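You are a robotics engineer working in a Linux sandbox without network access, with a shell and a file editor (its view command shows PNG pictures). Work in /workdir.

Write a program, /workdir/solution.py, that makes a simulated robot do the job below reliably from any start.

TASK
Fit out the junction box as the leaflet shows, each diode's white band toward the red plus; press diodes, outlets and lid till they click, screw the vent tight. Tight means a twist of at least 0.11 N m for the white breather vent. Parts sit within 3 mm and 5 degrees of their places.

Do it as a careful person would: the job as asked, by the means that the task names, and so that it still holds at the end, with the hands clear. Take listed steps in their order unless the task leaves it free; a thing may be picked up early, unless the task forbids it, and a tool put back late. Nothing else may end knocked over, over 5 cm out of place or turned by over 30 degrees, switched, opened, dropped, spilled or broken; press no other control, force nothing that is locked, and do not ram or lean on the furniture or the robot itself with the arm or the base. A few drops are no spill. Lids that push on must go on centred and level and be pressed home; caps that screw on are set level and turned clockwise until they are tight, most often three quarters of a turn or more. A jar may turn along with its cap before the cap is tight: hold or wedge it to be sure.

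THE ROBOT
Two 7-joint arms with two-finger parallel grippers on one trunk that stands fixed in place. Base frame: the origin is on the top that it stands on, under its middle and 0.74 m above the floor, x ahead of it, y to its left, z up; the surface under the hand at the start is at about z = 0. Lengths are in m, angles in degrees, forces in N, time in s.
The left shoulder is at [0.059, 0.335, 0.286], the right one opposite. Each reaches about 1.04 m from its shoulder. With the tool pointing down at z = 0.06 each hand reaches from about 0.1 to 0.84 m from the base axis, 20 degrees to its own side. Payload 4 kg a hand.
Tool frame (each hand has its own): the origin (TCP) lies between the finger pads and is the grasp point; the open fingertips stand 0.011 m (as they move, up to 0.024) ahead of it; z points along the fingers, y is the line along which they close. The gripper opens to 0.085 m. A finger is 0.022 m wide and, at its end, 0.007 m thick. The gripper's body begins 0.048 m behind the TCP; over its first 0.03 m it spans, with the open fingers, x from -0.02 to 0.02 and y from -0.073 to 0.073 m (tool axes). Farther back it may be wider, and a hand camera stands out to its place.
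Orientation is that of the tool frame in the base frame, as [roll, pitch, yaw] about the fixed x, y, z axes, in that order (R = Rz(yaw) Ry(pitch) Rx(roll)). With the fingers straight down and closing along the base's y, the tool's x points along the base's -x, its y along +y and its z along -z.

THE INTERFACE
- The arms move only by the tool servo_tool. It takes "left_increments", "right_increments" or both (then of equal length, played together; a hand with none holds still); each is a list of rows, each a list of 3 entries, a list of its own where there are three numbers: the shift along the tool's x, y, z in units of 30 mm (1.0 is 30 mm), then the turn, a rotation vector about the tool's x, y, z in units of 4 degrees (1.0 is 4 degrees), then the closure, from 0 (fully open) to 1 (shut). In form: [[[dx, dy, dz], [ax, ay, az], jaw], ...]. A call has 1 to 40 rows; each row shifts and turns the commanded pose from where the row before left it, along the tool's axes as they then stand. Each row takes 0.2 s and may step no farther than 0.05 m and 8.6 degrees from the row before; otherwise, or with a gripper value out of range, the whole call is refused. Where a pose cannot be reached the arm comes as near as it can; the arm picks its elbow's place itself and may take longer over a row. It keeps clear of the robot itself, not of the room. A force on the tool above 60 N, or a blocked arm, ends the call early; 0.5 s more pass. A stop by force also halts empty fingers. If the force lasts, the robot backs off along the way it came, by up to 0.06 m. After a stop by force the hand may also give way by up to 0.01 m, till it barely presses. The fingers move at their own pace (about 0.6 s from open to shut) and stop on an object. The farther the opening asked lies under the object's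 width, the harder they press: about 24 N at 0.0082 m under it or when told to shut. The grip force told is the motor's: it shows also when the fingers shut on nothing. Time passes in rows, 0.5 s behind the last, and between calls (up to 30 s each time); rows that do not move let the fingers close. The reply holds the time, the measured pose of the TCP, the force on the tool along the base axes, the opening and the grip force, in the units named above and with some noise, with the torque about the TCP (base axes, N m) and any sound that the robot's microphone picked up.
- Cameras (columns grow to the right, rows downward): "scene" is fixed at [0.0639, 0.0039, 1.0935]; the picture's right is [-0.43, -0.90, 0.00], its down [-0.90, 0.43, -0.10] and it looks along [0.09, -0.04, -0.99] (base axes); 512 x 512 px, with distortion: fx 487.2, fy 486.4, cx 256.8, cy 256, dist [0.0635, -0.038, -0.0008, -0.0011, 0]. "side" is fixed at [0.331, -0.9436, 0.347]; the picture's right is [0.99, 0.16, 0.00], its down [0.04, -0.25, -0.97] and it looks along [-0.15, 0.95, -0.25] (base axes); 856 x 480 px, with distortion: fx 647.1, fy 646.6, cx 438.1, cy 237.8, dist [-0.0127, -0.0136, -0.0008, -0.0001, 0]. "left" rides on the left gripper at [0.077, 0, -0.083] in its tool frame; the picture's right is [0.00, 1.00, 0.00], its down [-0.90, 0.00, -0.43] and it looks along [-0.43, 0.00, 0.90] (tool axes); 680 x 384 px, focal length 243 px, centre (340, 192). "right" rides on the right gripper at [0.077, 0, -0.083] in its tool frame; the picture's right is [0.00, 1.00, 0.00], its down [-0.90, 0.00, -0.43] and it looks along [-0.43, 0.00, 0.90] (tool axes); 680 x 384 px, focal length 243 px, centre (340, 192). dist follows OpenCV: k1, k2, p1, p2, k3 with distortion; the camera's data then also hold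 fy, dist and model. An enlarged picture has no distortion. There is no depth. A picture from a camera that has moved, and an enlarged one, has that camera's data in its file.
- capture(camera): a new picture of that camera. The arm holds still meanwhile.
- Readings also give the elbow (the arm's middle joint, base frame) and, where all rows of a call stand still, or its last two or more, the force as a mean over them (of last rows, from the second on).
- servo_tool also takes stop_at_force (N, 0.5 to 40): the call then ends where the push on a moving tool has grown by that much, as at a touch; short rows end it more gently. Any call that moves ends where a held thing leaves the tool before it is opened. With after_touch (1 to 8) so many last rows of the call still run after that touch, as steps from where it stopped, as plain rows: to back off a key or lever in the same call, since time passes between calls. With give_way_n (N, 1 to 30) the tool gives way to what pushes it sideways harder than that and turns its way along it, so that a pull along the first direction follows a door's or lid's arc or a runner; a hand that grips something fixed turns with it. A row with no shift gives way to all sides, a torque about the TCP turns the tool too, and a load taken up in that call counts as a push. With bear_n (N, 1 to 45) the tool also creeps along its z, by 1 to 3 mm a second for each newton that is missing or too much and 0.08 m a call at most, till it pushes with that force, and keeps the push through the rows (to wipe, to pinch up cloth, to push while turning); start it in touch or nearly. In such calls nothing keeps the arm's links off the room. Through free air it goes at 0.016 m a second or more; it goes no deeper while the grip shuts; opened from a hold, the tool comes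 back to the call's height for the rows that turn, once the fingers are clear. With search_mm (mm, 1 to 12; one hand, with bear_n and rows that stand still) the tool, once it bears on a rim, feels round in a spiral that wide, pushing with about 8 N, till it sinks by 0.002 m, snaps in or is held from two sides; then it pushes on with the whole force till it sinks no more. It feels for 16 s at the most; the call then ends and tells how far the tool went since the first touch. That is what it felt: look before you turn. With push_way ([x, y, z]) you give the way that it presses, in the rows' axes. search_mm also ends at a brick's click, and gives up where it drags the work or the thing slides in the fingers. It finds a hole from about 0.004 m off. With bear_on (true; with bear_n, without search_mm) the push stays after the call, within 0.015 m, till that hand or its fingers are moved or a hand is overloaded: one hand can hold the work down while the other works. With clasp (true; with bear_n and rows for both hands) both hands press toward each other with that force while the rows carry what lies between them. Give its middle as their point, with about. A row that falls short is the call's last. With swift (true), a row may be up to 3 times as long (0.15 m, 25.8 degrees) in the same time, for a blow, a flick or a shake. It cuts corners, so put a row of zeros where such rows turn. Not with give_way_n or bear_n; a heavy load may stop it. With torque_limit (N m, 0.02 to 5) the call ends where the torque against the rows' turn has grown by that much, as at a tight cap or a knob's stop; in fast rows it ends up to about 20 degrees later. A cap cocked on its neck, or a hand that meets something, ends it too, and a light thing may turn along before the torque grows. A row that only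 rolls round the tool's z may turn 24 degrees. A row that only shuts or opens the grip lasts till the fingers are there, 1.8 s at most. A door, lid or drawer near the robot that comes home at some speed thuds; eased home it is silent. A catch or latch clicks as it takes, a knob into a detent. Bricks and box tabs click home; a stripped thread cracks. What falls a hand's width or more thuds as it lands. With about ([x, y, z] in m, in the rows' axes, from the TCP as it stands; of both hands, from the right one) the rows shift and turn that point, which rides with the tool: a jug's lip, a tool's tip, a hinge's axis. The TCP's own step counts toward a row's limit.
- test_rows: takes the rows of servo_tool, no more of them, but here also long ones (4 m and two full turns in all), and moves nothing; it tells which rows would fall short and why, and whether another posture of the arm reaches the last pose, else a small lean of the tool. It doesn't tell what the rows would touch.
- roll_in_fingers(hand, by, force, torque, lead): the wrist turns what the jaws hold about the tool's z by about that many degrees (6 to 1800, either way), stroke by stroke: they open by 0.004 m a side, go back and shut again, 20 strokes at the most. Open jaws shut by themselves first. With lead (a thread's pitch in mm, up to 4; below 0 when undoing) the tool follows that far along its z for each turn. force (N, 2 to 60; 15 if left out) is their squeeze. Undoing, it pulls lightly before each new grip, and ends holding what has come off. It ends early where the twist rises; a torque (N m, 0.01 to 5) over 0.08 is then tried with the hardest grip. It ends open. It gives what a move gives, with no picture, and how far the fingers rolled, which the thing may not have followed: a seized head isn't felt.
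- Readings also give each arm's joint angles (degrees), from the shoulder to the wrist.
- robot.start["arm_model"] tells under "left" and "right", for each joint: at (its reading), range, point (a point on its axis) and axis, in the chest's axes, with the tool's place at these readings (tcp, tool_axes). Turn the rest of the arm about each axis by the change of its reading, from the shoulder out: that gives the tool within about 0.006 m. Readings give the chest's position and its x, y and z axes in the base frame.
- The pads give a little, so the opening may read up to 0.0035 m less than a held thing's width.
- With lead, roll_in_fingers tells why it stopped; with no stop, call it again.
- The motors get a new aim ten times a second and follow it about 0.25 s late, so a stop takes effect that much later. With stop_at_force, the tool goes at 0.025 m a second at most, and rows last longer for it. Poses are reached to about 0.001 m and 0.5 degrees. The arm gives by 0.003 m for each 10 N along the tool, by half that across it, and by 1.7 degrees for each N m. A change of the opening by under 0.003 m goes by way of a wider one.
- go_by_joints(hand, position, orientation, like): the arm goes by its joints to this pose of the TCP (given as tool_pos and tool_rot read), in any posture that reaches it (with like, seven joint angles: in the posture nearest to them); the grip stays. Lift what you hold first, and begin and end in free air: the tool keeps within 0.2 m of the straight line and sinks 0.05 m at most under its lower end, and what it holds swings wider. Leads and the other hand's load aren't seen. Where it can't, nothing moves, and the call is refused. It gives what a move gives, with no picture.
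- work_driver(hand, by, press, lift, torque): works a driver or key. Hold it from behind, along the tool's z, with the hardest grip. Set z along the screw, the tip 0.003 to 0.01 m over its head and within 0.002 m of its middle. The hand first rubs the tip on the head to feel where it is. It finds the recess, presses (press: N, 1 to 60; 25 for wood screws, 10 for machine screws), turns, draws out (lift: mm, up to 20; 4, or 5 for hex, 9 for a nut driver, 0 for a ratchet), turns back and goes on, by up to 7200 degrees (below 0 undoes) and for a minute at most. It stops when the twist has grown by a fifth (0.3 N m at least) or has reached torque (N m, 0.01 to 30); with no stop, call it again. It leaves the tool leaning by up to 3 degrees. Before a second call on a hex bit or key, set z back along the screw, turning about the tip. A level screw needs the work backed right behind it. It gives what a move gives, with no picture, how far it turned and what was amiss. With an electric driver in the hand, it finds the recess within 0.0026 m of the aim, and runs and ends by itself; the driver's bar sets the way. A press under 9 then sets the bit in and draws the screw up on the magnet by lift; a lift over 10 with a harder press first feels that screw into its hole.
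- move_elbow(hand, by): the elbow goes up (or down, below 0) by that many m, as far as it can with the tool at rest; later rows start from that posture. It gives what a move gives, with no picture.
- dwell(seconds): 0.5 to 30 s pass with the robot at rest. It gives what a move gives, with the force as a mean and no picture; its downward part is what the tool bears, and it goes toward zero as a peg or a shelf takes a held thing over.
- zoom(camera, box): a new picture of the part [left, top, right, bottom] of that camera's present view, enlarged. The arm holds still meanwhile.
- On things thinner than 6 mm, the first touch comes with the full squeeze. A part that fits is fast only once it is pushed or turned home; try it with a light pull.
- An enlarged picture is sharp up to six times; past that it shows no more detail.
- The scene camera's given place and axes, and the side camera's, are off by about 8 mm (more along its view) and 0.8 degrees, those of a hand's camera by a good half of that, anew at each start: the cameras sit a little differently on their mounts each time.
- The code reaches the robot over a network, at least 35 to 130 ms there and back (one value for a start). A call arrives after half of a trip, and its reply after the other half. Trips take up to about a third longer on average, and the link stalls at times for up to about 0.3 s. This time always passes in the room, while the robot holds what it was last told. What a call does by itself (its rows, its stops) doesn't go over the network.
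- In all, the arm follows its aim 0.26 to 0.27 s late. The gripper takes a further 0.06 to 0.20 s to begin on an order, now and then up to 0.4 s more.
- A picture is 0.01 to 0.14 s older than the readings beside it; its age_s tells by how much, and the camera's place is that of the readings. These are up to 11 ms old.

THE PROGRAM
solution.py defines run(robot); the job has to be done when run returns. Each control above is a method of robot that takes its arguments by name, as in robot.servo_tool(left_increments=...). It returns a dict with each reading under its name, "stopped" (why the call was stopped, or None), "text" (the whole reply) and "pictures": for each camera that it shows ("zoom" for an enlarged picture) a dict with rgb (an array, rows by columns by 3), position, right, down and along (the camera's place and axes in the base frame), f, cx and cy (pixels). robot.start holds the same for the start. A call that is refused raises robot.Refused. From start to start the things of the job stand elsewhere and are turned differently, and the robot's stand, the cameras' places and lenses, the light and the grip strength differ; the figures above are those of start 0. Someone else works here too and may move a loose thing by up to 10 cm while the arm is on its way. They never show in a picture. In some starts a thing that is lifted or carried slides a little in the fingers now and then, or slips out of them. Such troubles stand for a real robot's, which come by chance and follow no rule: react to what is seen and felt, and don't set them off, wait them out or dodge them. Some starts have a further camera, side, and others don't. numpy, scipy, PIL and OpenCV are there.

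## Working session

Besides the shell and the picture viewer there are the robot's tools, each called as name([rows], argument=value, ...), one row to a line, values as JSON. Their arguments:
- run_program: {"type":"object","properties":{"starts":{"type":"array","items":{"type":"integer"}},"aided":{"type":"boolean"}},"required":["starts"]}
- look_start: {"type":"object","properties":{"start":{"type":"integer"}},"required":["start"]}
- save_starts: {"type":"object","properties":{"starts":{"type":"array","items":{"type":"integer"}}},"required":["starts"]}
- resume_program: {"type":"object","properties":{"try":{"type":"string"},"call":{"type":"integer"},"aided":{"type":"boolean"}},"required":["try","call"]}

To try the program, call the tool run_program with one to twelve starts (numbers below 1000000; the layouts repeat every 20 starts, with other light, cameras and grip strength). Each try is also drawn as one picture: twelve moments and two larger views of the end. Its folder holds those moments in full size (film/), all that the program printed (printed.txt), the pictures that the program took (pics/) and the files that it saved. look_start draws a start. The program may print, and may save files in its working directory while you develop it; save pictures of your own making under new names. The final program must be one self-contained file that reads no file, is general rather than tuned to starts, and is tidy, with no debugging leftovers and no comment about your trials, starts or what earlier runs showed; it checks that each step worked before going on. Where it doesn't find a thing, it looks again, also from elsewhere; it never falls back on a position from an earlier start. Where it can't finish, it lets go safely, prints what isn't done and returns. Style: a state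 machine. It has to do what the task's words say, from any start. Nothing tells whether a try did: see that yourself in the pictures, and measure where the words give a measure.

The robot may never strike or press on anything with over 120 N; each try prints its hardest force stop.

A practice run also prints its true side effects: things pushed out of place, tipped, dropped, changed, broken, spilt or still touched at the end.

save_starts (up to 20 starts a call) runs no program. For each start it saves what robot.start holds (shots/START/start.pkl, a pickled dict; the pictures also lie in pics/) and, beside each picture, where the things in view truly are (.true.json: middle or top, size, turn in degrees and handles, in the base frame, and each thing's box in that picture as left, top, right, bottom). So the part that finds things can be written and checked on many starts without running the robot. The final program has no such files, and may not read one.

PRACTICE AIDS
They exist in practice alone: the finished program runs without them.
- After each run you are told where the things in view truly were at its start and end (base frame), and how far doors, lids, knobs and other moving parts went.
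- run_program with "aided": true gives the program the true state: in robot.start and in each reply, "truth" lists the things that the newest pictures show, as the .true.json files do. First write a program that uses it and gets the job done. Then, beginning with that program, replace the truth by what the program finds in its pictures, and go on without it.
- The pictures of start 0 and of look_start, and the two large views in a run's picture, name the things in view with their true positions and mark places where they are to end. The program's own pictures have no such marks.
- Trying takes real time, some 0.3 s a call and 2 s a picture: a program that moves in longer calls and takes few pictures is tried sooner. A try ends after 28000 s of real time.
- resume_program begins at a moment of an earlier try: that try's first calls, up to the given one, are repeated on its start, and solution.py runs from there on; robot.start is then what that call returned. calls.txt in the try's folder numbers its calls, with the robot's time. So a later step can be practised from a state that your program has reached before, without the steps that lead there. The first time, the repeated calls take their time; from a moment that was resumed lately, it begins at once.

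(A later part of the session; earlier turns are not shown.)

run_program(starts=[90,91,92,93,94,95,96,97,98,99])

```text
start 90: the program ran to its end; ended at 1678 s after 752 calls; force stops 0; side effects: none; picture: runs/035_start90/film.png
truly, at the start (base frame, m): brass terminal block middle [0.474, -0.142, 0.005], turned -171.0 degrees; brass terminal block middle [0.245, -0.112, 0.005], turned 91.0 degrees; brass terminal block middle [0.317, 0.207, 0.005], turned -58.0 degrees; brass terminal block middle [0.495, 0.108, 0.005], turned 82.0 degrees; bypass diode middle [0.412, 0.245, 0.01], turned 82.0 degrees; bypass diode middle [0.235, 0.083, 0.01], turned 51.0 degrees; bypass diode middle [0.297, -0.256, 0.01], turned -42.0 degrees; red cable outlet middle [0.231, -0.039, 0.01], turned -14.0 degrees; blue cable outlet middle [0.221, -0.19, 0.01], turned 163.0 degrees; finned lid middle [0.411, -0.298, 0.011], turned 73.0 degrees; white breather vent middle [0.482, -0.053, 0.01], turned 121.0 degrees; diode board middle [0.408, 0.11, 0.006], turned -90.0 degrees; junction box leaflet middle [0.637, -0.08, 0.133], turned -90.0 degrees; junction box housing middle [0.378, -0.08, 0.021], turned -90.0 degrees; scrap tray middle [0.428, 0.33, 0.015], turned -90.0 degrees; worn wheel middle [0.288, 0.34, 0.013], turned -90.0 degrees
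truly, at the end (base frame, m): brass terminal block middle [0.384, -0.119, 0.015], turned -90.0 degrees; brass terminal block middle [0.384, -0.094, 0.015], turned 90.0 degrees; brass terminal block middle [0.384, -0.068, 0.015], turned -90.0 degrees; brass terminal block middle [0.384, -0.041, 0.015], turned -90.0 degrees; bypass diode middle [0.384, -0.055, 0.023], turned -90.0 degrees; bypass diode middle [0.384, -0.081, 0.023], turned -90.0 degrees; bypass diode middle [0.384, -0.106, 0.023], turned -90.0 degrees; red cable outlet middle [0.28, 0.075, 0.01], turned -60.0 degrees; blue cable outlet middle [0.329, -0.042, 0.026], turned -90.0 degrees; finned lid middle [0.411, -0.298, 0.011], turned 73.0 degrees; white breather vent middle [0.482, -0.053, 0.01], turned 121.0 degrees; roller parts board middle [0.368, 0.62, 0.01], turned -90.0 degrees; untidy teal t-shirt middle [0.316, -0.79, 0.008], its own corners (two of the hem, then the upper outer ends) [[0.125, -0.697, 0.002], [0.233, -0.61, 0.002], [0.131, -0.799, 0.008], [0.118, -0.723, 0.001]], the middle of its top edge [0.453, -0.603, 0.011], 33% lying open; new wheel middle [0.428, 0.62, 0.021], turned -90.0 degrees; worn wheel middle [0.288, 0.34, 0.013], turned -90.0 degrees
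pick: the red outlet is not where it should be
check: the red outlet does not sit in its seat
insert: the blue outlet does not go in
insert: the blue outlet does not go in
insert: the blue outlet does not go in
insert: the blue outlet does not go in
insert: the blue outlet does not go in
nudge: the fingers cannot get at the blue outlet
insert: the blue outlet does not go in
insert: the blue outlet does not go in
nudge: the fingers cannot get at the blue outlet
Not done: blue outlet, lid, vent

start 91: the program ran to its end; ended at 438 s after 157 calls; force stops 0; side effects: none; picture: runs/035_start91/film.png
truly, at the start (base frame, m): brass terminal block middle [0.269, 0.325, 0.005], turned 151.0 degrees; brass terminal block middle [0.256, 0.126, 0.005], turned 149.0 degrees; brass terminal block middle [0.358, -0.113, 0.005], turned 14.0 degrees; brass terminal block middle [0.187, 0.233, 0.005], turned 13.0 degrees; bypass diode middle [0.268, 0.068, 0.01], turned 68.0 degrees; bypass diode middle [0.442, -0.122, 0.01], turned -93.0 degrees; bypass diode middle [0.488, 0.185, 0.01], turned 142.0 degrees; red cable outlet middle [0.231, -0.029, 0.01], turned 75.0 degrees; blue cable outlet middle [0.097, -0.221, 0.01], turned 160.0 degrees; finned lid middle [0.464, -0.274, 0.011], turned 61.0 degrees; white breather vent middle [0.225, 0.379, 0.01], turned -50.0 degrees; roller leaflet middle [0.636, 0.58, 0.133], turned -90.0 degrees; junction box leaflet middle [0.624, 0.038, 0.133], turned -92.0 degrees; junction box housing middle [0.378, 0.02, 0.021], turned -90.0 degrees; scrap tray middle [0.428, 0.43, 0.015], turned -90.0 degrees; new wheel middle [0.428, 0.72, 0.021], turned -90.0 degrees
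truly, at the end (base frame, m): brass terminal block middle [0.264, 0.313, 0.005], turned 151.0 degrees; brass terminal block middle [0.256, 0.126, 0.005], turned 149.0 degrees; brass terminal block middle [0.385, 0.059, 0.015], turned 90.0 degrees; brass terminal block middle [0.175, 0.168, 0.005], turned 13.0 degrees; bypass diode middle [0.268, 0.068, 0.01], turned 68.0 degrees; bypass diode middle [0.442, -0.122, 0.01], turned -93.0 degrees; bypass diode middle [0.488, 0.185, 0.01], turned 142.0 degrees; red cable outlet middle [0.231, -0.029, 0.01], turned 75.0 degrees; blue cable outlet middle [0.097, -0.221, 0.01], turned 160.0 degrees; finned lid middle [0.464, -0.274, 0.011], turned 61.0 degrees; white breather vent middle [0.225, 0.379, 0.01], turned -50.0 degrees; untidy teal t-shirt middle [0.316, -0.69, 0.008], its own corners (two of the hem, then the upper outer ends) [[0.125, -0.597, 0.002], [0.233, -0.51, 0.002], [0.131, -0.699, 0.008], [0.118, -0.623, 0.001]], the middle of its top edge [0.453, -0.503, 0.011], 33% lying open; roller parts board middle [0.368, 0.72, 0.01], turned -90.0 degrees; worn wheel middle [0.288, 0.44, 0.013], turned -90.0 degrees; new wheel middle [0.428, 0.72, 0.021], turned -90.0 degrees; scrap tray middle [0.428, 0.43, 0.015], turned -90.0 degrees
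pick: the terminal block is not where it should be
pick: the terminal block has slid in the fingers
set_down: there is no room to set the part down
set_down: there is no room to set the part down
set_down: there is no room to set the part down
set_down: there is no room to set the part down
set_down: there is no room to set the part down
set_down: there is no room to set the part down
set_down: there is no room to set the part down
set_down: there is no room to set the part down
set_down: there is no room to set the part down
set_down: there is no room to set the part down
set_down: there is no room to set the part down
set_down: there is no room to set the part down
set_down: there is no room to set the part down
set_down: there is no room to set the part down
set_down: there is no room to set the part down
set_down: there is no room to set the part down
set_down: there is no room to set the part down
set_down: there is no room to set the part down
set_down: there is no room to set the part down
set_down: there is no room to set the part down
set_down: there is no room to set the part down
set_down: there is no room to set the part down
give_up: there is no room to set the part down
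Not done: terminal block, terminal block, terminal block, diode, diode, diode, red outlet, blue outlet, lid, vent

start 92: the program ran to its end; ended at 1035 s after 596 calls; force stops 0; side effects: none; picture: runs/035_start92/film.png
truly, at the start (base frame, m): brass terminal block middle [0.486, -0.008, 0.005], turned -113.0 degrees; brass terminal block middle [0.115, 0.206, 0.005], turned -123.0 degrees; brass terminal block middle [0.5, 0.167, 0.005], turned 129.0 degrees; brass terminal block middle [0.116, 0.051, 0.005], turned 41.0 degrees; bypass diode middle [0.456, -0.203, 0.01], turned 115.0 degrees; bypass diode middle [0.313, 0.141, 0.01], turned 111.0 degrees; bypass diode middle [0.273, 0.213, 0.01], turned 7.0 degrees; red cable outlet middle [0.26, 0.071, 0.01], turned -42.0 degrees; blue cable outlet middle [0.226, -0.119, 0.01], turned 122.0 degrees; finned lid middle [0.368, -0.332, 0.011], turned 19.0 degrees; white breather vent middle [0.257, -0.004, 0.01], turned -86.0 degrees; diode board middle [0.408, 0.11, 0.006], turned -90.0 degrees; junction box leaflet middle [0.637, -0.08, 0.133], turned -90.0 degrees; scrap tray middle [0.428, 0.33, 0.015], turned -90.0 degrees; junction box housing middle [0.378, -0.08, 0.021], turned -90.0 degrees; worn wheel middle [0.288, 0.34, 0.013], turned -90.0 degrees
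truly, at the end (base frame, m): brass terminal block middle [0.384, -0.092, 0.015], turned -90.0 degrees; brass terminal block middle [0.384, -0.066, 0.015], turned -90.0 degrees; brass terminal block middle [0.384, -0.118, 0.015], turned 90.0 degrees; brass terminal block middle [0.384, -0.04, 0.015], turned -90.0 degrees; bypass diode middle [0.384, -0.079, 0.023], turned -90.0 degrees; bypass diode middle [0.384, -0.105, 0.023], turned -90.0 degrees; bypass diode middle [0.384, -0.053, 0.023], turned -90.0 degrees; red cable outlet middle [0.328, -0.041, 0.026], turned -89.0 degrees; blue cable outlet middle [0.329, -0.119, 0.026], turned -90.0 degrees; finned lid middle [0.378, -0.08, 0.042], turned 90.0 degrees; white breather vent middle [0.378, -0.08, 0.056], turned -115.0 degrees; roller parts board middle [0.368, 0.62, 0.01], turned -90.0 degrees; untidy teal t-shirt middle [0.316, -0.79, 0.008], its own corners (two of the hem, then the upper outer ends) [[0.125, -0.697, 0.002], [0.233, -0.61, 0.002], [0.131, -0.799, 0.008], [0.118, -0.723, 0.001]], the middle of its top edge [0.453, -0.603, 0.011], 33% lying open; new wheel middle [0.428, 0.62, 0.021], turned -90.0 degrees; worn wheel middle [0.288, 0.34, 0.013], turned -90.0 degrees
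carry: stopped in row 14 (left hand): the held thing left the tool; the commanded pose is now the measured one
carry: stopped in row 25 (right hand): the held thing left the tool; the commanded pose is now the measured one
All parts are fitted.

start 93: the program ran to its end; ended at 757 s after 425 calls; force stops 0; side effects: none; picture: runs/035_start93/film.png
truly, at the start (base frame, m): brass terminal block middle [0.281, 0.169, 0.005], turned -39.0 degrees; brass terminal block middle [0.316, 0.322, 0.005], turned -97.0 degrees; brass terminal block middle [0.484, 0.337, 0.005], turned 94.0 degrees; brass terminal block middle [0.26, 0.075, 0.005], turned 11.0 degrees; bypass diode middle [0.241, -0.052, 0.01], turned 10.0 degrees; bypass diode middle [0.301, 0.267, 0.01], turned -128.0 degrees; bypass diode middle [0.178, 0.3, 0.01], turned -11.0 degrees; red cable outlet middle [0.261, -0.122, 0.01], turned 47.0 degrees; blue cable outlet middle [0.157, -0.256, 0.01], turned -25.0 degrees; finned lid middle [0.416, -0.177, 0.011], turned -101.0 degrees; white breather vent middle [0.532, 0.285, 0.01], turned -12.0 degrees; roller leaflet middle [0.636, 0.58, 0.133], turned -90.0 degrees; junction box housing middle [0.378, 0.02, 0.021], turned -90.0 degrees; scrap tray middle [0.428, 0.43, 0.015], turned -90.0 degrees; junction box leaflet middle [0.637, 0.02, 0.133], turned -90.0 degrees; worn wheel middle [0.288, 0.44, 0.013], turned -90.0 degrees
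truly, at the end (base frame, m): brass terminal block middle [0.384, -0.019, 0.015], turned -89.0 degrees; brass terminal block middle [0.384, 0.007, 0.015], turned 91.0 degrees; brass terminal block middle [0.384, 0.059, 0.015], turned -90.0 degrees; brass terminal block middle [0.384, 0.033, 0.015], turned -90.0 degrees; bypass diode middle [0.384, -0.006, 0.023], turned -90.0 degrees; bypass diode middle [0.384, 0.046, 0.023], turned -90.0 degrees; bypass diode middle [0.384, 0.02, 0.023], turned -90.0 degrees; red cable outlet middle [0.328, 0.059, 0.026], turned -90.0 degrees; blue cable outlet middle [0.329, -0.019, 0.026], turned -90.0 degrees; finned lid middle [0.378, 0.02, 0.042], turned -90.0 degrees; white breather vent middle [0.378, 0.02, 0.056], turned -36.0 degrees; untidy teal t-shirt middle [0.316, -0.69, 0.008], its own corners (two of the hem, then the upper outer ends) [[0.125, -0.597, 0.002], [0.233, -0.51, 0.002], [0.131, -0.699, 0.008], [0.118, -0.623, 0.001]], the middle of its top edge [0.453, -0.503, 0.011], 33% lying open; roller parts board middle [0.368, 0.72, 0.01], turned -90.0 degrees; worn wheel middle [0.288, 0.44, 0.013], turned -90.0 degrees; new wheel middle [0.428, 0.72, 0.021], turned -90.0 degrees; scrap tray middle [0.428, 0.43, 0.015], turned -90.0 degrees
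pick: the terminal block is not where it should be
All parts are fitted.

start 94: the program ran to its end; ended at 759 s after 460 calls; force stops 0; side effects: none; picture: runs/035_start94/film.png
truly, at the start (base frame, m): brass terminal block middle [0.216, 0.133, 0.005], turned 72.0 degrees; brass terminal block middle [0.2, -0.14, 0.005], turned -173.0 degrees; brass terminal block middle [0.276, -0.002, 0.005], turned 70.0 degrees; brass terminal block middle [0.152, -0.09, 0.005], turned -91.0 degrees; bypass diode middle [0.267, 0.122, 0.01], turned 178.0 degrees; bypass diode middle [0.315, 0.121, 0.01], turned -128.0 degrees; bypass diode middle [0.5, -0.035, 0.01], turned 30.0 degrees; red cable outlet middle [0.415, -0.413, 0.01], turned -37.0 degrees; blue cable outlet middle [0.266, -0.147, 0.01], turned 165.0 degrees; finned lid middle [0.273, -0.35, 0.011], turned 21.0 degrees; white breather vent middle [0.379, 0.14, 0.01], turned -130.0 degrees; junction box housing middle [0.378, -0.18, 0.021], turned -90.0 degrees; junction box leaflet middle [0.637, -0.18, 0.133], turned -90.0 degrees; roller leaflet middle [0.637, 0.38, 0.133], turned -90.0 degrees; scrap tray middle [0.428, 0.23, 0.015], turned -90.0 degrees; diode board middle [0.408, 0.01, 0.006], turned -90.0 degrees
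truly, at the end (base frame, m): brass terminal block middle [0.384, -0.141, 0.015], turned 90.0 degrees; brass terminal block middle [0.384, -0.193, 0.015], turned 90.0 degrees; brass terminal block middle [0.384, -0.167, 0.015], turned 90.0 degrees; bypass diode middle [0.384, -0.154, 0.023], turned -90.0 degrees; bypass diode middle [0.384, -0.206, 0.023], turned -90.0 degrees; bypass diode middle [0.384, -0.18, 0.023], turned -90.0 degrees; red cable outlet middle [0.328, -0.141, 0.026], turned -90.0 degrees; blue cable outlet middle [0.329, -0.219, 0.026], turned -90.0 degrees; finned lid middle [0.378, -0.18, 0.042], turned 91.0 degrees; white breather vent middle [0.378, -0.18, 0.056], turned -169.0 degrees; roller parts board middle [0.368, 0.52, 0.01], turned -90.0 degrees; new wheel middle [0.428, 0.52, 0.021], turned -90.0 degrees; untidy teal t-shirt middle [0.316, -0.89, 0.008], its own corners (two of the hem, then the upper outer ends) [[0.125, -0.797, 0.002], [0.232, -0.71, 0.002], [0.13, -0.899, 0.008], [0.117, -0.823, 0.001]], the middle of its top edge [0.453, -0.703, 0.011], 33% lying open
carry: stopped in row 10 (right hand): the held thing left the tool; the commanded pose is now the measured one
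carry: the terminal block has slid in the fingers
All parts are fitted.

start 95: the program ran to its end; ended at 684 s after 418 calls; force stops 0; side effects: none; picture: runs/035_start95/film.png
truly, at the start (base frame, m): brass terminal block middle [0.256, 0.077, 0.005], turned 112.0 degrees; brass terminal block middle [0.184, 0.144, 0.005], turned 72.0 degrees; brass terminal block middle [0.321, 0.052, 0.005], turned -50.0 degrees; brass terminal block middle [0.257, 0.175, 0.005], turned 174.0 degrees; bypass diode middle [0.255, -0.027, 0.01], turned -140.0 degrees; bypass diode middle [0.476, 0.008, 0.01], turned -173.0 degrees; bypass diode middle [0.448, -0.2, 0.01], turned 126.0 degrees; red cable outlet middle [0.203, -0.034, 0.01], turned -7.0 degrees; blue cable outlet middle [0.189, -0.27, 0.01], turned 170.0 degrees; finned lid middle [0.4, -0.297, 0.011], turned 164.0 degrees; white breather vent middle [0.212, 0.215, 0.01], turned 165.0 degrees; diode board middle [0.408, 0.11, 0.006], turned -90.0 degrees; junction box leaflet middle [0.631, -0.067, 0.133], turned -90.0 degrees; junction box housing middle [0.378, -0.08, 0.021], turned -90.0 degrees; scrap tray middle [0.428, 0.33, 0.015], turned -90.0 degrees; worn wheel middle [0.288, 0.34, 0.013], turned -90.0 degrees
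truly, at the end (base frame, m): brass terminal block middle [0.384, -0.041, 0.015], turned 90.0 degrees; brass terminal block middle [0.384, -0.067, 0.015], turned 90.0 degrees; brass terminal block middle [0.384, -0.119, 0.015], turned -90.0 degrees; brass terminal block middle [0.384, -0.093, 0.015], turned 90.0 degrees; bypass diode middle [0.384, -0.079, 0.023], turned -90.0 degrees; bypass diode middle [0.384, -0.053, 0.023], turned -90.0 degrees; bypass diode middle [0.384, -0.105, 0.023], turned -90.0 degrees; red cable outlet middle [0.328, -0.041, 0.026], turned -90.0 degrees; blue cable outlet middle [0.329, -0.119, 0.026], turned -90.0 degrees; finned lid middle [0.378, -0.08, 0.042], turned -90.0 degrees; white breather vent middle [0.378, -0.08, 0.056], turned -140.0 degrees; roller parts board middle [0.368, 0.62, 0.01], turned -90.0 degrees; untidy teal t-shirt middle [0.316, -0.79, 0.008], its own corners (two of the hem, then the upper outer ends) [[0.125, -0.697, 0.002], [0.232, -0.61, 0.002], [0.13, -0.799, 0.008], [0.117, -0.723, 0.001]], the middle of its top edge [0.453, -0.603, 0.011], 33% lying open; new wheel middle [0.428, 0.62, 0.021], turned -90.0 degrees; worn wheel middle [0.288, 0.34, 0.013], turned -90.0 degrees
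All parts are fitted.

start 96: the program ran to its end; ended at 738 s after 421 calls; force stops 0; side effects: none; picture: runs/035_start96/film.png
truly, at the start (base frame, m): brass terminal block middle [0.233, -0.172, 0.005], turned -118.0 degrees; brass terminal block middle [0.266, 0.09, 0.005], turned -138.0 degrees; brass terminal block middle [0.245, -0.028, 0.005], turned 8.0 degrees; brass terminal block middle [0.054, -0.216, 0.005], turned -2.0 degrees; bypass diode middle [0.285, 0.158, 0.01], turned 176.0 degrees; bypass diode middle [0.229, 0.025, 0.01], turned -169.0 degrees; bypass diode middle [0.415, -0.051, 0.01], turned 162.0 degrees; red cable outlet middle [0.16, 0.021, 0.01], turned -153.0 degrees; blue cable outlet middle [0.192, -0.09, 0.01], turned 159.0 degrees; finned lid middle [0.343, -0.354, 0.011], turned -149.0 degrees; white breather vent middle [0.124, 0.112, 0.01], turned 96.0 degrees; junction box leaflet middle [0.573, -0.092, 0.133], turned -92.0 degrees; junction box housing middle [0.328, -0.13, 0.021], turned -90.0 degrees; diode board middle [0.358, 0.06, 0.006], turned -90.0 degrees; scrap tray middle [0.378, 0.28, 0.015], turned -90.0 degrees; worn wheel middle [0.238, 0.29, 0.013], turned -90.0 degrees
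truly, at the end (base frame, m): brass terminal block middle [0.334, -0.143, 0.015], turned -90.0 degrees; brass terminal block middle [0.334, -0.117, 0.015], turned -89.0 degrees; brass terminal block middle [0.334, -0.169, 0.015], turned -90.0 degrees; brass terminal block middle [0.334, -0.091, 0.015], turned 91.0 degrees; bypass diode middle [0.334, -0.104, 0.023], turned -90.0 degrees; bypass diode middle [0.334, -0.13, 0.023], turned -90.0 degrees; bypass diode middle [0.334, -0.156, 0.023], turned -90.0 degrees; red cable outlet middle [0.278, -0.091, 0.026], turned -90.0 degrees; blue cable outlet middle [0.279, -0.169, 0.026], turned -89.0 degrees; finned lid middle [0.328, -0.13, 0.042], turned -90.0 degrees; white breather vent middle [0.328, -0.13, 0.056], turned 0.0 degrees; roller parts board middle [0.318, 0.57, 0.01], turned -90.0 degrees; new wheel middle [0.378, 0.57, 0.021], turned -90.0 degrees; untidy teal t-shirt middle [0.266, -0.84, 0.008], its own corners (two of the hem, then the upper outer ends) [[0.075, -0.747, 0.002], [0.182, -0.66, 0.002], [0.08, -0.849, 0.008], [0.067, -0.773, 0.001]], the middle of its top edge [0.403, -0.653, 0.011], 33% lying open; worn wheel middle [0.238, 0.29, 0.013], turned -90.0 degrees
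All parts are fitted.

start 97: the program ran to its end; ended at 769 s after 437 calls; force stops 0; side effects: none; picture: runs/035_start97/film.png
truly, at the start (base frame, m): brass terminal block middle [0.102, -0.118, 0.005], turned -24.0 degrees; brass terminal block middle [0.403, 0.05, 0.005], turned 137.0 degrees; brass terminal block middle [0.389, -0.015, 0.005], turned 45.0 degrees; brass terminal block middle [0.22, 0.266, 0.005], turned -149.0 degrees; bypass diode middle [0.172, -0.069, 0.01], turned 152.0 degrees; bypass diode middle [0.101, 0.051, 0.01], turned 99.0 degrees; bypass diode middle [0.394, -0.092, 0.01], turned -20.0 degrees; red cable outlet middle [0.375, -0.388, 0.01], turned -169.0 degrees; blue cable outlet middle [0.141, -0.288, 0.01], turned 16.0 degrees; finned lid middle [0.289, -0.24, 0.011], turned 8.0 degrees; white breather vent middle [0.358, 0.229, 0.01], turned 29.0 degrees; junction box leaflet middle [0.537, -0.08, 0.133], turned -90.0 degrees; diode board middle [0.308, 0.11, 0.006], turned -90.0 degrees; junction box housing middle [0.278, -0.08, 0.021], turned -90.0 degrees; scrap tray middle [0.328, 0.33, 0.015], turned -90.0 degrees
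truly, at the end (base frame, m): brass terminal block middle [0.284, -0.042, 0.015], turned 90.0 degrees; brass terminal block middle [0.284, -0.119, 0.015], turned -90.0 degrees; brass terminal block middle [0.284, -0.068, 0.015], turned -90.0 degrees; brass terminal block middle [0.284, -0.093, 0.015], turned -90.0 degrees; bypass diode middle [0.284, -0.055, 0.023], turned -90.0 degrees; bypass diode middle [0.284, -0.08, 0.023], turned -90.0 degrees; bypass diode middle [0.284, -0.106, 0.023], turned -90.0 degrees; red cable outlet middle [0.228, -0.042, 0.026], turned -90.0 degrees; blue cable outlet middle [0.229, -0.12, 0.026], turned -90.0 degrees; finned lid middle [0.278, -0.08, 0.042], turned 90.0 degrees; white breather vent middle [0.278, -0.08, 0.056], turned -41.0 degrees; roller parts board middle [0.268, 0.62, 0.01], turned -90.0 degrees; untidy teal t-shirt middle [0.216, -0.79, 0.008], its own corners (two of the hem, then the upper outer ends) [[0.025, -0.697, 0.002], [0.132, -0.61, 0.002], [0.03, -0.799, 0.008], [0.017, -0.723, 0.001]], the middle of its top edge [0.353, -0.603, 0.011], 33% lying open; worn wheel middle [0.188, 0.34, 0.013], turned -90.0 degrees; roller leaflet middle [0.537, 0.48, 0.133], turned -90.0 degrees; scrap tray middle [0.328, 0.33, 0.015], turned -90.0 degrees
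All parts are fitted.

start 98: the program ran to its end; ended at 735 s after 423 calls; force stops 0; side effects: none; picture: runs/035_start98/film.png
truly, at the start (base frame, m): brass terminal block middle [0.222, -0.068, 0.005], turned 116.0 degrees; brass terminal block middle [0.291, -0.048, 0.005], turned -85.0 degrees; brass terminal block middle [0.241, 0.026, 0.005], turned -32.0 degrees; brass terminal block middle [0.319, 0.089, 0.005], turned -140.0 degrees; bypass diode middle [0.515, 0.086, 0.01], turned -28.0 degrees; bypass diode middle [0.295, -0.205, 0.007], turned 38.0 degrees; bypass diode middle [0.298, 0.187, 0.01], turned -18.0 degrees; red cable outlet middle [0.144, -0.246, 0.01], turned 132.0 degrees; blue cable outlet middle [0.256, -0.133, 0.01], turned 105.0 degrees; finned lid middle [0.42, -0.397, 0.011], turned 85.0 degrees; white breather vent middle [0.498, -0.089, 0.01], turned 46.0 degrees; junction box leaflet middle [0.637, -0.18, 0.133], turned -90.0 degrees; scrap tray middle [0.428, 0.23, 0.015], turned -90.0 degrees; junction box housing middle [0.378, -0.18, 0.021], turned -90.0 degrees; worn wheel middle [0.288, 0.24, 0.013], turned -90.0 degrees; diode board middle [0.408, 0.01, 0.006], turned -90.0 degrees
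truly, at the end (base frame, m): brass terminal block middle [0.384, -0.167, 0.015], turned 90.0 degrees; brass terminal block middle [0.385, -0.193, 0.015], turned -90.0 degrees; brass terminal block middle [0.384, -0.141, 0.015], turned -90.0 degrees; brass terminal block middle [0.385, -0.219, 0.015], turned 90.0 degrees; bypass diode middle [0.384, -0.18, 0.023], turned -90.0 degrees; bypass diode middle [0.384, -0.206, 0.023], turned -90.0 degrees; bypass diode middle [0.384, -0.154, 0.023], turned -90.0 degrees; red cable outlet middle [0.329, -0.141, 0.026], turned -90.0 degrees; blue cable outlet middle [0.329, -0.219, 0.026], turned -90.0 degrees; finned lid middle [0.378, -0.18, 0.042], turned -90.0 degrees; white breather vent middle [0.378, -0.18, 0.056], turned 41.0 degrees; roller parts board middle [0.368, 0.52, 0.01], turned -90.0 degrees; new wheel middle [0.428, 0.52, 0.021], turned -90.0 degrees; untidy teal t-shirt middle [0.316, -0.89, 0.008], its own corners (two of the hem, then the upper outer ends) [[0.125, -0.797, 0.002], [0.233, -0.71, 0.002], [0.131, -0.899, 0.008], [0.118, -0.823, 0.001]], the middle of its top edge [0.453, -0.703, 0.011], 33% lying open
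All parts are fitted.

start 99: the program ran to its end; ended at 778 s after 454 calls; force stops 0; side effects: none; picture: runs/035_start99/film.png
truly, at the start (base frame, m): brass terminal block middle [0.157, 0.263, 0.005], turned -89.0 degrees; brass terminal block middle [0.48, -0.09, 0.005], turned 45.0 degrees; brass terminal block middle [0.307, 0.212, 0.005], turned 117.0 degrees; brass terminal block middle [0.178, 0.367, 0.005], turned -7.0 degrees; bypass diode middle [0.349, 0.313, 0.01], turned -65.0 degrees; bypass diode middle [0.488, 0.24, 0.01], turned -36.0 degrees; bypass diode middle [0.301, 0.285, 0.01], turned 47.0 degrees; red cable outlet middle [0.183, -0.14, 0.01], turned -32.0 degrees; blue cable outlet middle [0.257, -0.192, 0.01], turned -12.0 degrees; finned lid middle [0.432, -0.266, 0.011], turned 66.0 degrees; white breather vent middle [0.234, 0.099, 0.01], turned -174.0 degrees; roller leaflet middle [0.636, 0.58, 0.133], turned -90.0 degrees; new wheel middle [0.428, 0.72, 0.021], turned -90.0 degrees; junction box housing middle [0.378, 0.02, 0.021], turned -90.0 degrees; roller parts board middle [0.368, 0.72, 0.01], turned -90.0 degrees; scrap tray middle [0.428, 0.43, 0.015], turned -90.0 degrees
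truly, at the end (base frame, m): brass terminal block middle [0.385, -0.019, 0.015], turned -90.0 degrees; brass terminal block middle [0.384, 0.007, 0.015], turned 90.0 degrees; brass terminal block middle [0.384, 0.059, 0.015], turned -90.0 degrees; brass terminal block middle [0.384, 0.033, 0.015], turned -90.0 degrees; bypass diode middle [0.384, 0.046, 0.023], turned -90.0 degrees; bypass diode middle [0.384, -0.006, 0.023], turned -90.0 degrees; bypass diode middle [0.384, 0.02, 0.023], turned -90.0 degrees; red cable outlet middle [0.328, 0.059, 0.026], turned -90.0 degrees; blue cable outlet middle [0.329, -0.019, 0.026], turned -89.0 degrees; finned lid middle [0.378, 0.021, 0.042], turned 90.0 degrees; white breather vent middle [0.378, 0.021, 0.056], turned 132.0 degrees; untidy teal t-shirt middle [0.316, -0.69, 0.008], its own corners (two of the hem, then the upper outer ends) [[0.125, -0.597, 0.002], [0.233, -0.51, 0.002], [0.131, -0.699, 0.008], [0.118, -0.623, 0.001]], the middle of its top edge [0.453, -0.503, 0.011], 33% lying open; roller parts board middle [0.368, 0.72, 0.01], turned -90.0 degrees; worn wheel middle [0.288, 0.44, 0.013], turned -90.0 degrees; new wheel middle [0.428, 0.72, 0.021], turned -90.0 degrees; scrap tray middle [0.428, 0.43, 0.015], turned -90.0 degrees
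pick: the terminal block is not where it should be
pick: the diode is not where it should be
All parts are fitted.
```

```bash
cd /workdir && cp solution.py dev/safe_035.py && cat src/00_head.py src/10_geom.py src/20_parts.py
```

```text
"""Fits out the junction box: four terminal blocks, three diodes, two cable outlets, the lid and the vent.

The class Job is the state machine. After SURVEY and CALIBRATE each part in turn goes through

    FIND -> PICK -> CARRY -> INSERT -> PRESS or SCREW -> CHECK

A part that lies badly goes by way of NUDGE or SET_DOWN and is found anew. A state whose check fails
leads to RECOVER, and after too many setbacks to GIVE_UP. SECURE presses home again what may have
come loose. FINISH leaves the hands empty and clear.

Things are found by their colours, and measured by laying the edges of simple models on the pictures.
Lengths are in mm, angles in degrees and forces in N; poses are 4 x 4 matrices.
"""
import itertools
import re
from dataclasses import dataclass, field
from enum import Enum, auto
from functools import lru_cache

import cv2
import numpy as np
from scipy import ndimage
from scipy.optimize import least_squares
from scipy.spatial.transform import Rotation
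# ---------------------------------------------------------------- frames and solids

X, Y, Z = np.eye(3)


def frame(at=(0, 0, 0), turn=(0, 0, 0)):
    """A rigid pose from a place and a rotation vector."""
    pose = np.eye(4)
    pose[:3, :3] = cv2.Rodrigues(np.radians(np.asarray(turn, float)))[0]
    pose[:3, 3] = at
    return pose


def inverse(pose):
    return np.linalg.inv(pose)


def apply(pose, points):
    return np.asarray(points, float) @ pose[:3, :3].T + pose[:3, 3]


def turn_of(pose):
    return Rotation.from_matrix(pose[:3, :3]).as_rotvec(degrees=True)


def heading_of(pose):
    return np.degrees(np.arctan2(pose[1, 0], pose[0, 0]))


def levelled(pose):
    return frame(pose[:3, 3], heading_of(pose) * Z)


def upturned(axis):
    """The least turn that makes an axis point up."""
    return frame(turn=Rotation.align_vectors([Z], [axis])[0].as_rotvec(degrees=True))


def alike(pose, other, shift, turn):
    """Whether two poses differ by no more than that shift and turn."""
    step = inverse(pose) @ other
    return np.linalg.norm(step[:3, 3]) <= shift and np.linalg.norm(turn_of(step)) <= turn


def unit(vectors):
    return vectors / np.maximum(np.linalg.norm(vectors, axis=-1, keepdims=True), 1e-9)


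def dot(a, b):
    return np.sum(a * b, axis=-1)


class Prism:
    """A convex anticlockwise outline, drawn out along one axis."""

    def __init__(self, colour, outline, span, axis=2, fillet=0.0):
        self.colour, self.fillet = colour, fillet
        self.flat = span[1] - span[0] < 0.1
        self.round = len(outline) > 8
        axes = np.roll(np.eye(3), axis + 1, axis=1)
        ring = np.asarray(outline, float) @ axes[:2]
        self.axis = axes[2]
        self.rings = [ring + end * self.axis for end in span]
        self.corners = np.vstack(self.rings)
        self.sides = unit(np.cross(np.roll(ring, -1, axis=0) - ring, self.axis))
        self.normals = np.vstack([self.sides, -self.axis, self.axis])
        self.offsets = np.r_[dot(self.sides, ring), -span[0], span[1]]

    def distance(self, points):
        """How far points are outside at least; below zero inside."""
        return (points @ self.normals.T - self.offsets).max(axis=-1)

    def normal_at(self, point):
        return self.normals[np.argmax(self.normals @ point - self.offsets)]

    def entry(self, origin, rays):
        """At what multiple of each ray it enters the prism; infinite where it misses."""
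        slope = rays @ self.normals.T + 1e-12
        crossing = (self.offsets - self.normals @ origin) / slope
        near = np.where(slope < 0, crossing, 0).max(axis=-1)
        far = np.where(slope > 0, crossing, np.inf).min(axis=-1)
        return np.where(near < far, near, np.inf)

    def edges(self):
        """Yields each edge's ends, its two faces' normals and whether it is a true corner."""
        low, high = self.rings
        for i, side in enumerate(self.sides):
            j = (i + 1) % len(low)
            yield high[i], high[j], self.axis, side, True
            if not self.flat:
                yield low[i], low[j], -self.axis, side, True
                yield low[i], high[i], self.sides[i - 1], side, not self.round


def box(colour, x, y, z, fillet=0.0):
    """Each extent is a pair of ends, or a length about zero."""
    x, y, z = (sorted(e) if np.ndim(e) else (-e / 2, e / 2) for e in (x, y, z))
    return Prism(colour, [(x[0], y[0]), (x[1], y[0]), (x[1], y[1]), (x[0], y[1])], z, 2, fillet)


def rod(colour, centre, diameter, span, axis=2, fillet=0.0):
    angles = np.linspace(0, 2 * np.pi, 24, endpoint=False)
    outline = centre + 0.503 * diameter * np.c_[np.cos(angles), np.sin(angles)]
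    return Prism(colour, outline, span, axis, fillet)


class Shape:
    """A union of prisms, with sample points along the edges that a picture can show."""

    def __init__(self, prisms, spacing=1.0):
        self.prisms, self.solids = prisms, [prism for prism in prisms if not prism.flat]
        self.normals = np.vstack([prism.normals for prism in self.solids])
        self.offsets = np.concatenate([prism.offsets for prism in self.solids])
        self.splits = np.cumsum([len(prism.offsets) for prism in self.solids[:-1]])
        self.corners = np.vstack([prism.corners for prism in prisms])
        table = np.vstack([self._samples(prism, spacing) for prism in prisms])
        self.points, self.tangents, self.first, self.second = np.hsplit(table[:, :12], 4)
        self.sharp, self.flat, self.fillets = table[:, 12] > 0, table[:, 13] > 0, table[:, 14:]

    def _samples(self, prism, spacing):
        rows = []
        for a, b, first, second, sharp in prism.edges():
            count = max(1, round(np.linalg.norm(b - a) / spacing))
            rest = np.r_[unit(b - a), first, second, sharp, prism.flat, prism.fillet * sharp]
            rows += [np.r_[a + (b - a) * (i + 0.5) / count, rest] for i in range(count)]
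        rows = np.array(rows)
        for other in self.prisms:
            if other is not prism and other.colour == prism.colour:
                for a, b in ((0.1, -0.005), (-0.005, 0.1)):
                    beside = rows[:, :3] + a * rows[:, 6:9] + b * rows[:, 9:12]
                    rows = rows[other.distance(beside) > 0]
        return rows

    def distance(self, points):
        heights = self.normals @ points.reshape(-1, 3).T - self.offsets[:, None]
        return np.min([faces.max(axis=0) for faces in np.split(heights, self.splits)], axis=0)

    def hides(self, eye, points):
        return np.any([prism.entry(eye, points - eye) < 1 for prism in self.solids], axis=0)

    def outline(self, eye):
        """Points, tangents and weights of the edges that can be seen from the eye."""
        sight = unit(eye - self.points)
        first, second = dot(self.first, sight) > 0, dot(self.second, sight) > 0
        rim = first != second
        outward = self.first + self.second
        across = unit(np.cross(self.tangents, sight))
        bulge = np.where(rim[:, None], across * np.sign(dot(across, outward))[:, None], unit(outward))
        points = self.points + self.fillets * (bulge - outward)
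        seen = rim | (first & self.sharp)
        seen[seen] = ~self.hides(eye, (self.points + 0.1 * outward)[seen])
        weights = np.where(rim | self.flat, 1.0, 0.4)
        return points[seen], self.tangents[seen], weights[seen]


def distance_to(things, points):
    """How far points are outside all these shapes, each given with its pose."""
    return np.min([shape.distance(apply(inverse(pose), points)) for shape, pose in things], axis=0)


def hidden_by(things, eye, points):
    hidden = np.zeros(points.shape[:-1], bool)
    for shape, pose in things:
        back = inverse(pose)
        hidden |= shape.hides(apply(back, eye), apply(back, points))
    return hidden
# ---------------------------------------------------------------- the parts

BOTH = (1, -1)
FLOOR, RIM = 10.0, 36.0      # the housing's floor and rim over the bench
ROW, PITCH = 6.0, 26.0       # the row of terminals in the housing


def about(middle, length):
    return middle - length / 2, middle + length / 2


def print_on(height):
    return height, height + 0.02


def housing_shape():
    """The housing in its nest: x points away from the notches, y toward the red plus."""
    ink, wall, front = print_on(FLOOR + 0.3), (6, RIM), (-50, -47)
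    prisms = [box("red", about(37, 14.4), about(52, 4.4), ink),
              box("red", about(37, 4.4), about(52, 14.4), ink),
              box("blue", about(37, 4.4), about(-52, 14.4), ink),
              box("nest", 132, 168, (0, 5.6), 0.5),
              box("black", 100, 132, (6, FLOOR), 0.5),
              box("black", (47, 50), 132, wall, 0.5),
              box("black", front, 132, (6, 16), 0.5)]
    prisms += [box("black", front, y, wall, 0.5) for y in ((-66, -45.4), (-32.6, 30.6), (47.4, 66))]
    for y in (PITCH, 0, -PITCH):
        prisms += [box("white", about(37, 1.15), about(y, 20.4), ink),
                   box("white", about(37, 10.4), (y + 3.8, y + 6.15), ink),
                   Prism("white", [(31.65, y - 5.25), (42.35, y - 5.25), (37, y + 4.2)], ink)]
    for side in BOTH:
        prisms += [box("black", 100, (side * 63, side * 66), wall, 0.5),
                   box("nest", (side * 50.6, side * 58.6), 106, (5, 16), 0.5),
                   box("nest", 80, (side * 66.6, side * 74.6), (5, 16), 0.5)]
        prisms += [rod("black", (ROW + side * 13, k * PITCH), 5, (9, 16.5), fillet=1)
                   for k in (-1.5, -0.5, 0.5, 1.5)]
    return Shape(prisms, 1.5)


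def block_shape():
    prisms = [box("cream", 39.9, 17.9, print_on(-0.02)), box("ivory", 40, 18, (0, 6)), box("brass", 40, 18, (6, 10))]
    for side in BOTH:
        prisms += [rod("hole", (side * 13, 0), 5.5, print_on(10)),
                   rod("hole", (0, side * 5), 3.4, print_on(10))]
    return Shape(prisms)


def diode_shape():
    """The white band is at +y."""
    return Shape([box("black", 14, (-11.5, 6.3), (7, 19), 0.8), box("white", 14, (6.3, 11.5), (7, 19), 0.8)]
                 + [rod("steel", (0, side * 8), 3, (0, 7), fillet=0.6) for side in BOTH], 0.7)


def outlet_shape(colour, web, tip):
    """The origin is under the groove that takes the wall; the copper strip points along x."""
    axis = (0, 10)
    return Shape([box(colour, (1.8, 4.9), 22, (0, 20), 0.2), box(colour, (-4.9, -1.8), 22, (0, 20), 0.2),
                  box(colour, 9, web, (0, 20)), box("copper", (4.9, 38), 7.8, (4.2, 5.4)),
                  rod("black", axis, 15.3, (-13.4, -4.9), 0, 1), rod(colour, axis, 17.8, (-27.2, -13.4), 0, 1.5),
                  rod("black", axis, tip, (-40, -27.2), 0, 1.5)])


def lid_shape():
    prisms = [box("black", 100, 132, (6, 9.5), 0.8), box("black", 93, 125, (0, 6)),
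              rod("black", (0, 0), 23.4, (9, 21.5), fillet=0.3), rod("hole", (0, 0), 11, print_on(21.5))]
    prisms += [box("black", about(8 * k, 3.4), (side * 13.4, side * 50), (9, 22), 0.6)
               for k in range(-2, 3) for side in BOTH]
    return Shape(prisms, 2.0)


def vent_shape():
    return Shape([rod("white", (0, 0), 21.7, (7, 18.8), fillet=0.8), rod("steel", (0, 0), 10, (0, 7), fillet=0.8),
                  rod("grey", (0, 0), 12, print_on(18.8))])


@dataclass
class Span:
    """A line through a part along which the fingers can close on it."""
    centre: tuple
    axis: np.ndarray
    width: float
    fits_in: bool = False    # whether the fingers have room at the part's seat


@dataclass(eq=False)
class Kind:
    """A sort of thing. Its origin is at its bottom when it is upright."""
    name: str
    shape: Shape
    period: float            # the turn about z after which it is the same again
    ups: list                # which of its axes may point up when it lies on the bench
    spans: list = field(default_factory=list)
    shelf: float = 0.0       # to fit it, the fingertips stay this far over its bottom
    entry: float = 0.0       # how far over its seat it stops when it misses the way in
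    inside: float = 0.0      # how far over its seat it stops at most when it has found the way in
    clicks: bool = False
    halt: float = 0.0        # how far over its seat the fingers have to let it go
    tilt: float = 0.0        # from what tilt it settles by itself when it is turned over

    def __post_init__(self):
        low, high = self.shape.corners.min(axis=0), self.shape.corners.max(axis=0)
        self.middle, self.top = (low + high) / 2, high[2]
        self.bounds = np.array(list(itertools.product(*zip(low, high), [1]))).T
        self.symmetries = np.array([frame(turn=heading * Z) for heading in np.arange(0, 360, self.period)])
        self.radius = np.linalg.norm(self.shape.corners - self.middle, axis=1).max()

    def twins(self, pose):
        """The poses in which it is the same as in this one."""
        return pose @ self.symmetries

    def apart(self, pose, other):
        """How far its corners are in one pose from those in the other."""
        return np.linalg.norm((self.twins(pose) - other) @ self.bounds, axis=1).mean(axis=1).min()

    def resting(self, up):
        """Its pose on the bench, with that axis up and its middle over the origin."""
        pose = upturned(up)
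        return frame((*-apply(pose, self.middle)[:2], -(self.shape.corners @ up).min())) @ pose


def outlet(colour, web, tip):
    nut = (-20.3, 0, 10)
    spans = [Span((0, 0, 19), Y, 22, True), Span(nut, Y, 17.8), Span(nut, Z, 17.8), Span((-1, 0, 6), X, 78)]
    return Kind(f"{colour} outlet", outlet_shape(colour, web, tip), 360, [Z, Y, -Y, -Z], spans,
                shelf=12, entry=20, inside=14, clicks=True, halt=9, tilt=26)


HOUSING = Kind("housing", housing_shape(), 360, [Z])
BLOCK = Kind("terminal block", block_shape(), 180, [Z, Y, X, -Z],
             [Span((0, 0, 5), X, 40, True), Span((0, 0, 5), Y, 18), Span((0, 0, 5), Z, 10)],
             shelf=2, entry=6.5, inside=3)
DIODE = Kind("diode", diode_shape(), 360, [Z, X, -X, Y, -Y, -Z],
             [Span((0, 0, 13), X, 14, True), Span((0, 0, 13), Y, 23), Span((0, 0, 9.5), Z, 19)],
             shelf=9, entry=7, inside=4, clicks=True)
RED_OUTLET, BLUE_OUTLET = outlet("red", 16, 13.3), outlet("blue", 12, 10)
LID = Kind("lid", lid_shape(), 180, [Z], [Span((0, 0, 18.5), X, 23.4, True)],
           shelf=11.5, entry=6, inside=3, clicks=True)
VENT = Kind("vent", vent_shape(), 15, [Z, X, -Z],
            [Span((0, 0, 13), frame(turn=a * Z)[:3, 0], 21.7, True) for a in range(0, 180, 30)],
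            shelf=9, entry=7, inside=6.2)

# The leaflet's steps in their order: each part and its seat in the housing.
STEPS = ([(BLOCK, (ROW, k * PITCH, FLOOR)) for k in (1.5, 0.5, -0.5, -1.5)]
         + [(DIODE, (ROW, k * PITCH, FLOOR + 3)) for k in (1, 0, -1)]
         + [(RED_OUTLET, (-48.5, 39, 16)), (BLUE_OUTLET, (-48.5, -39, 16)),
            (LID, (0, 0, RIM - 6)), (VENT, (0, 0, 45.7))])
```

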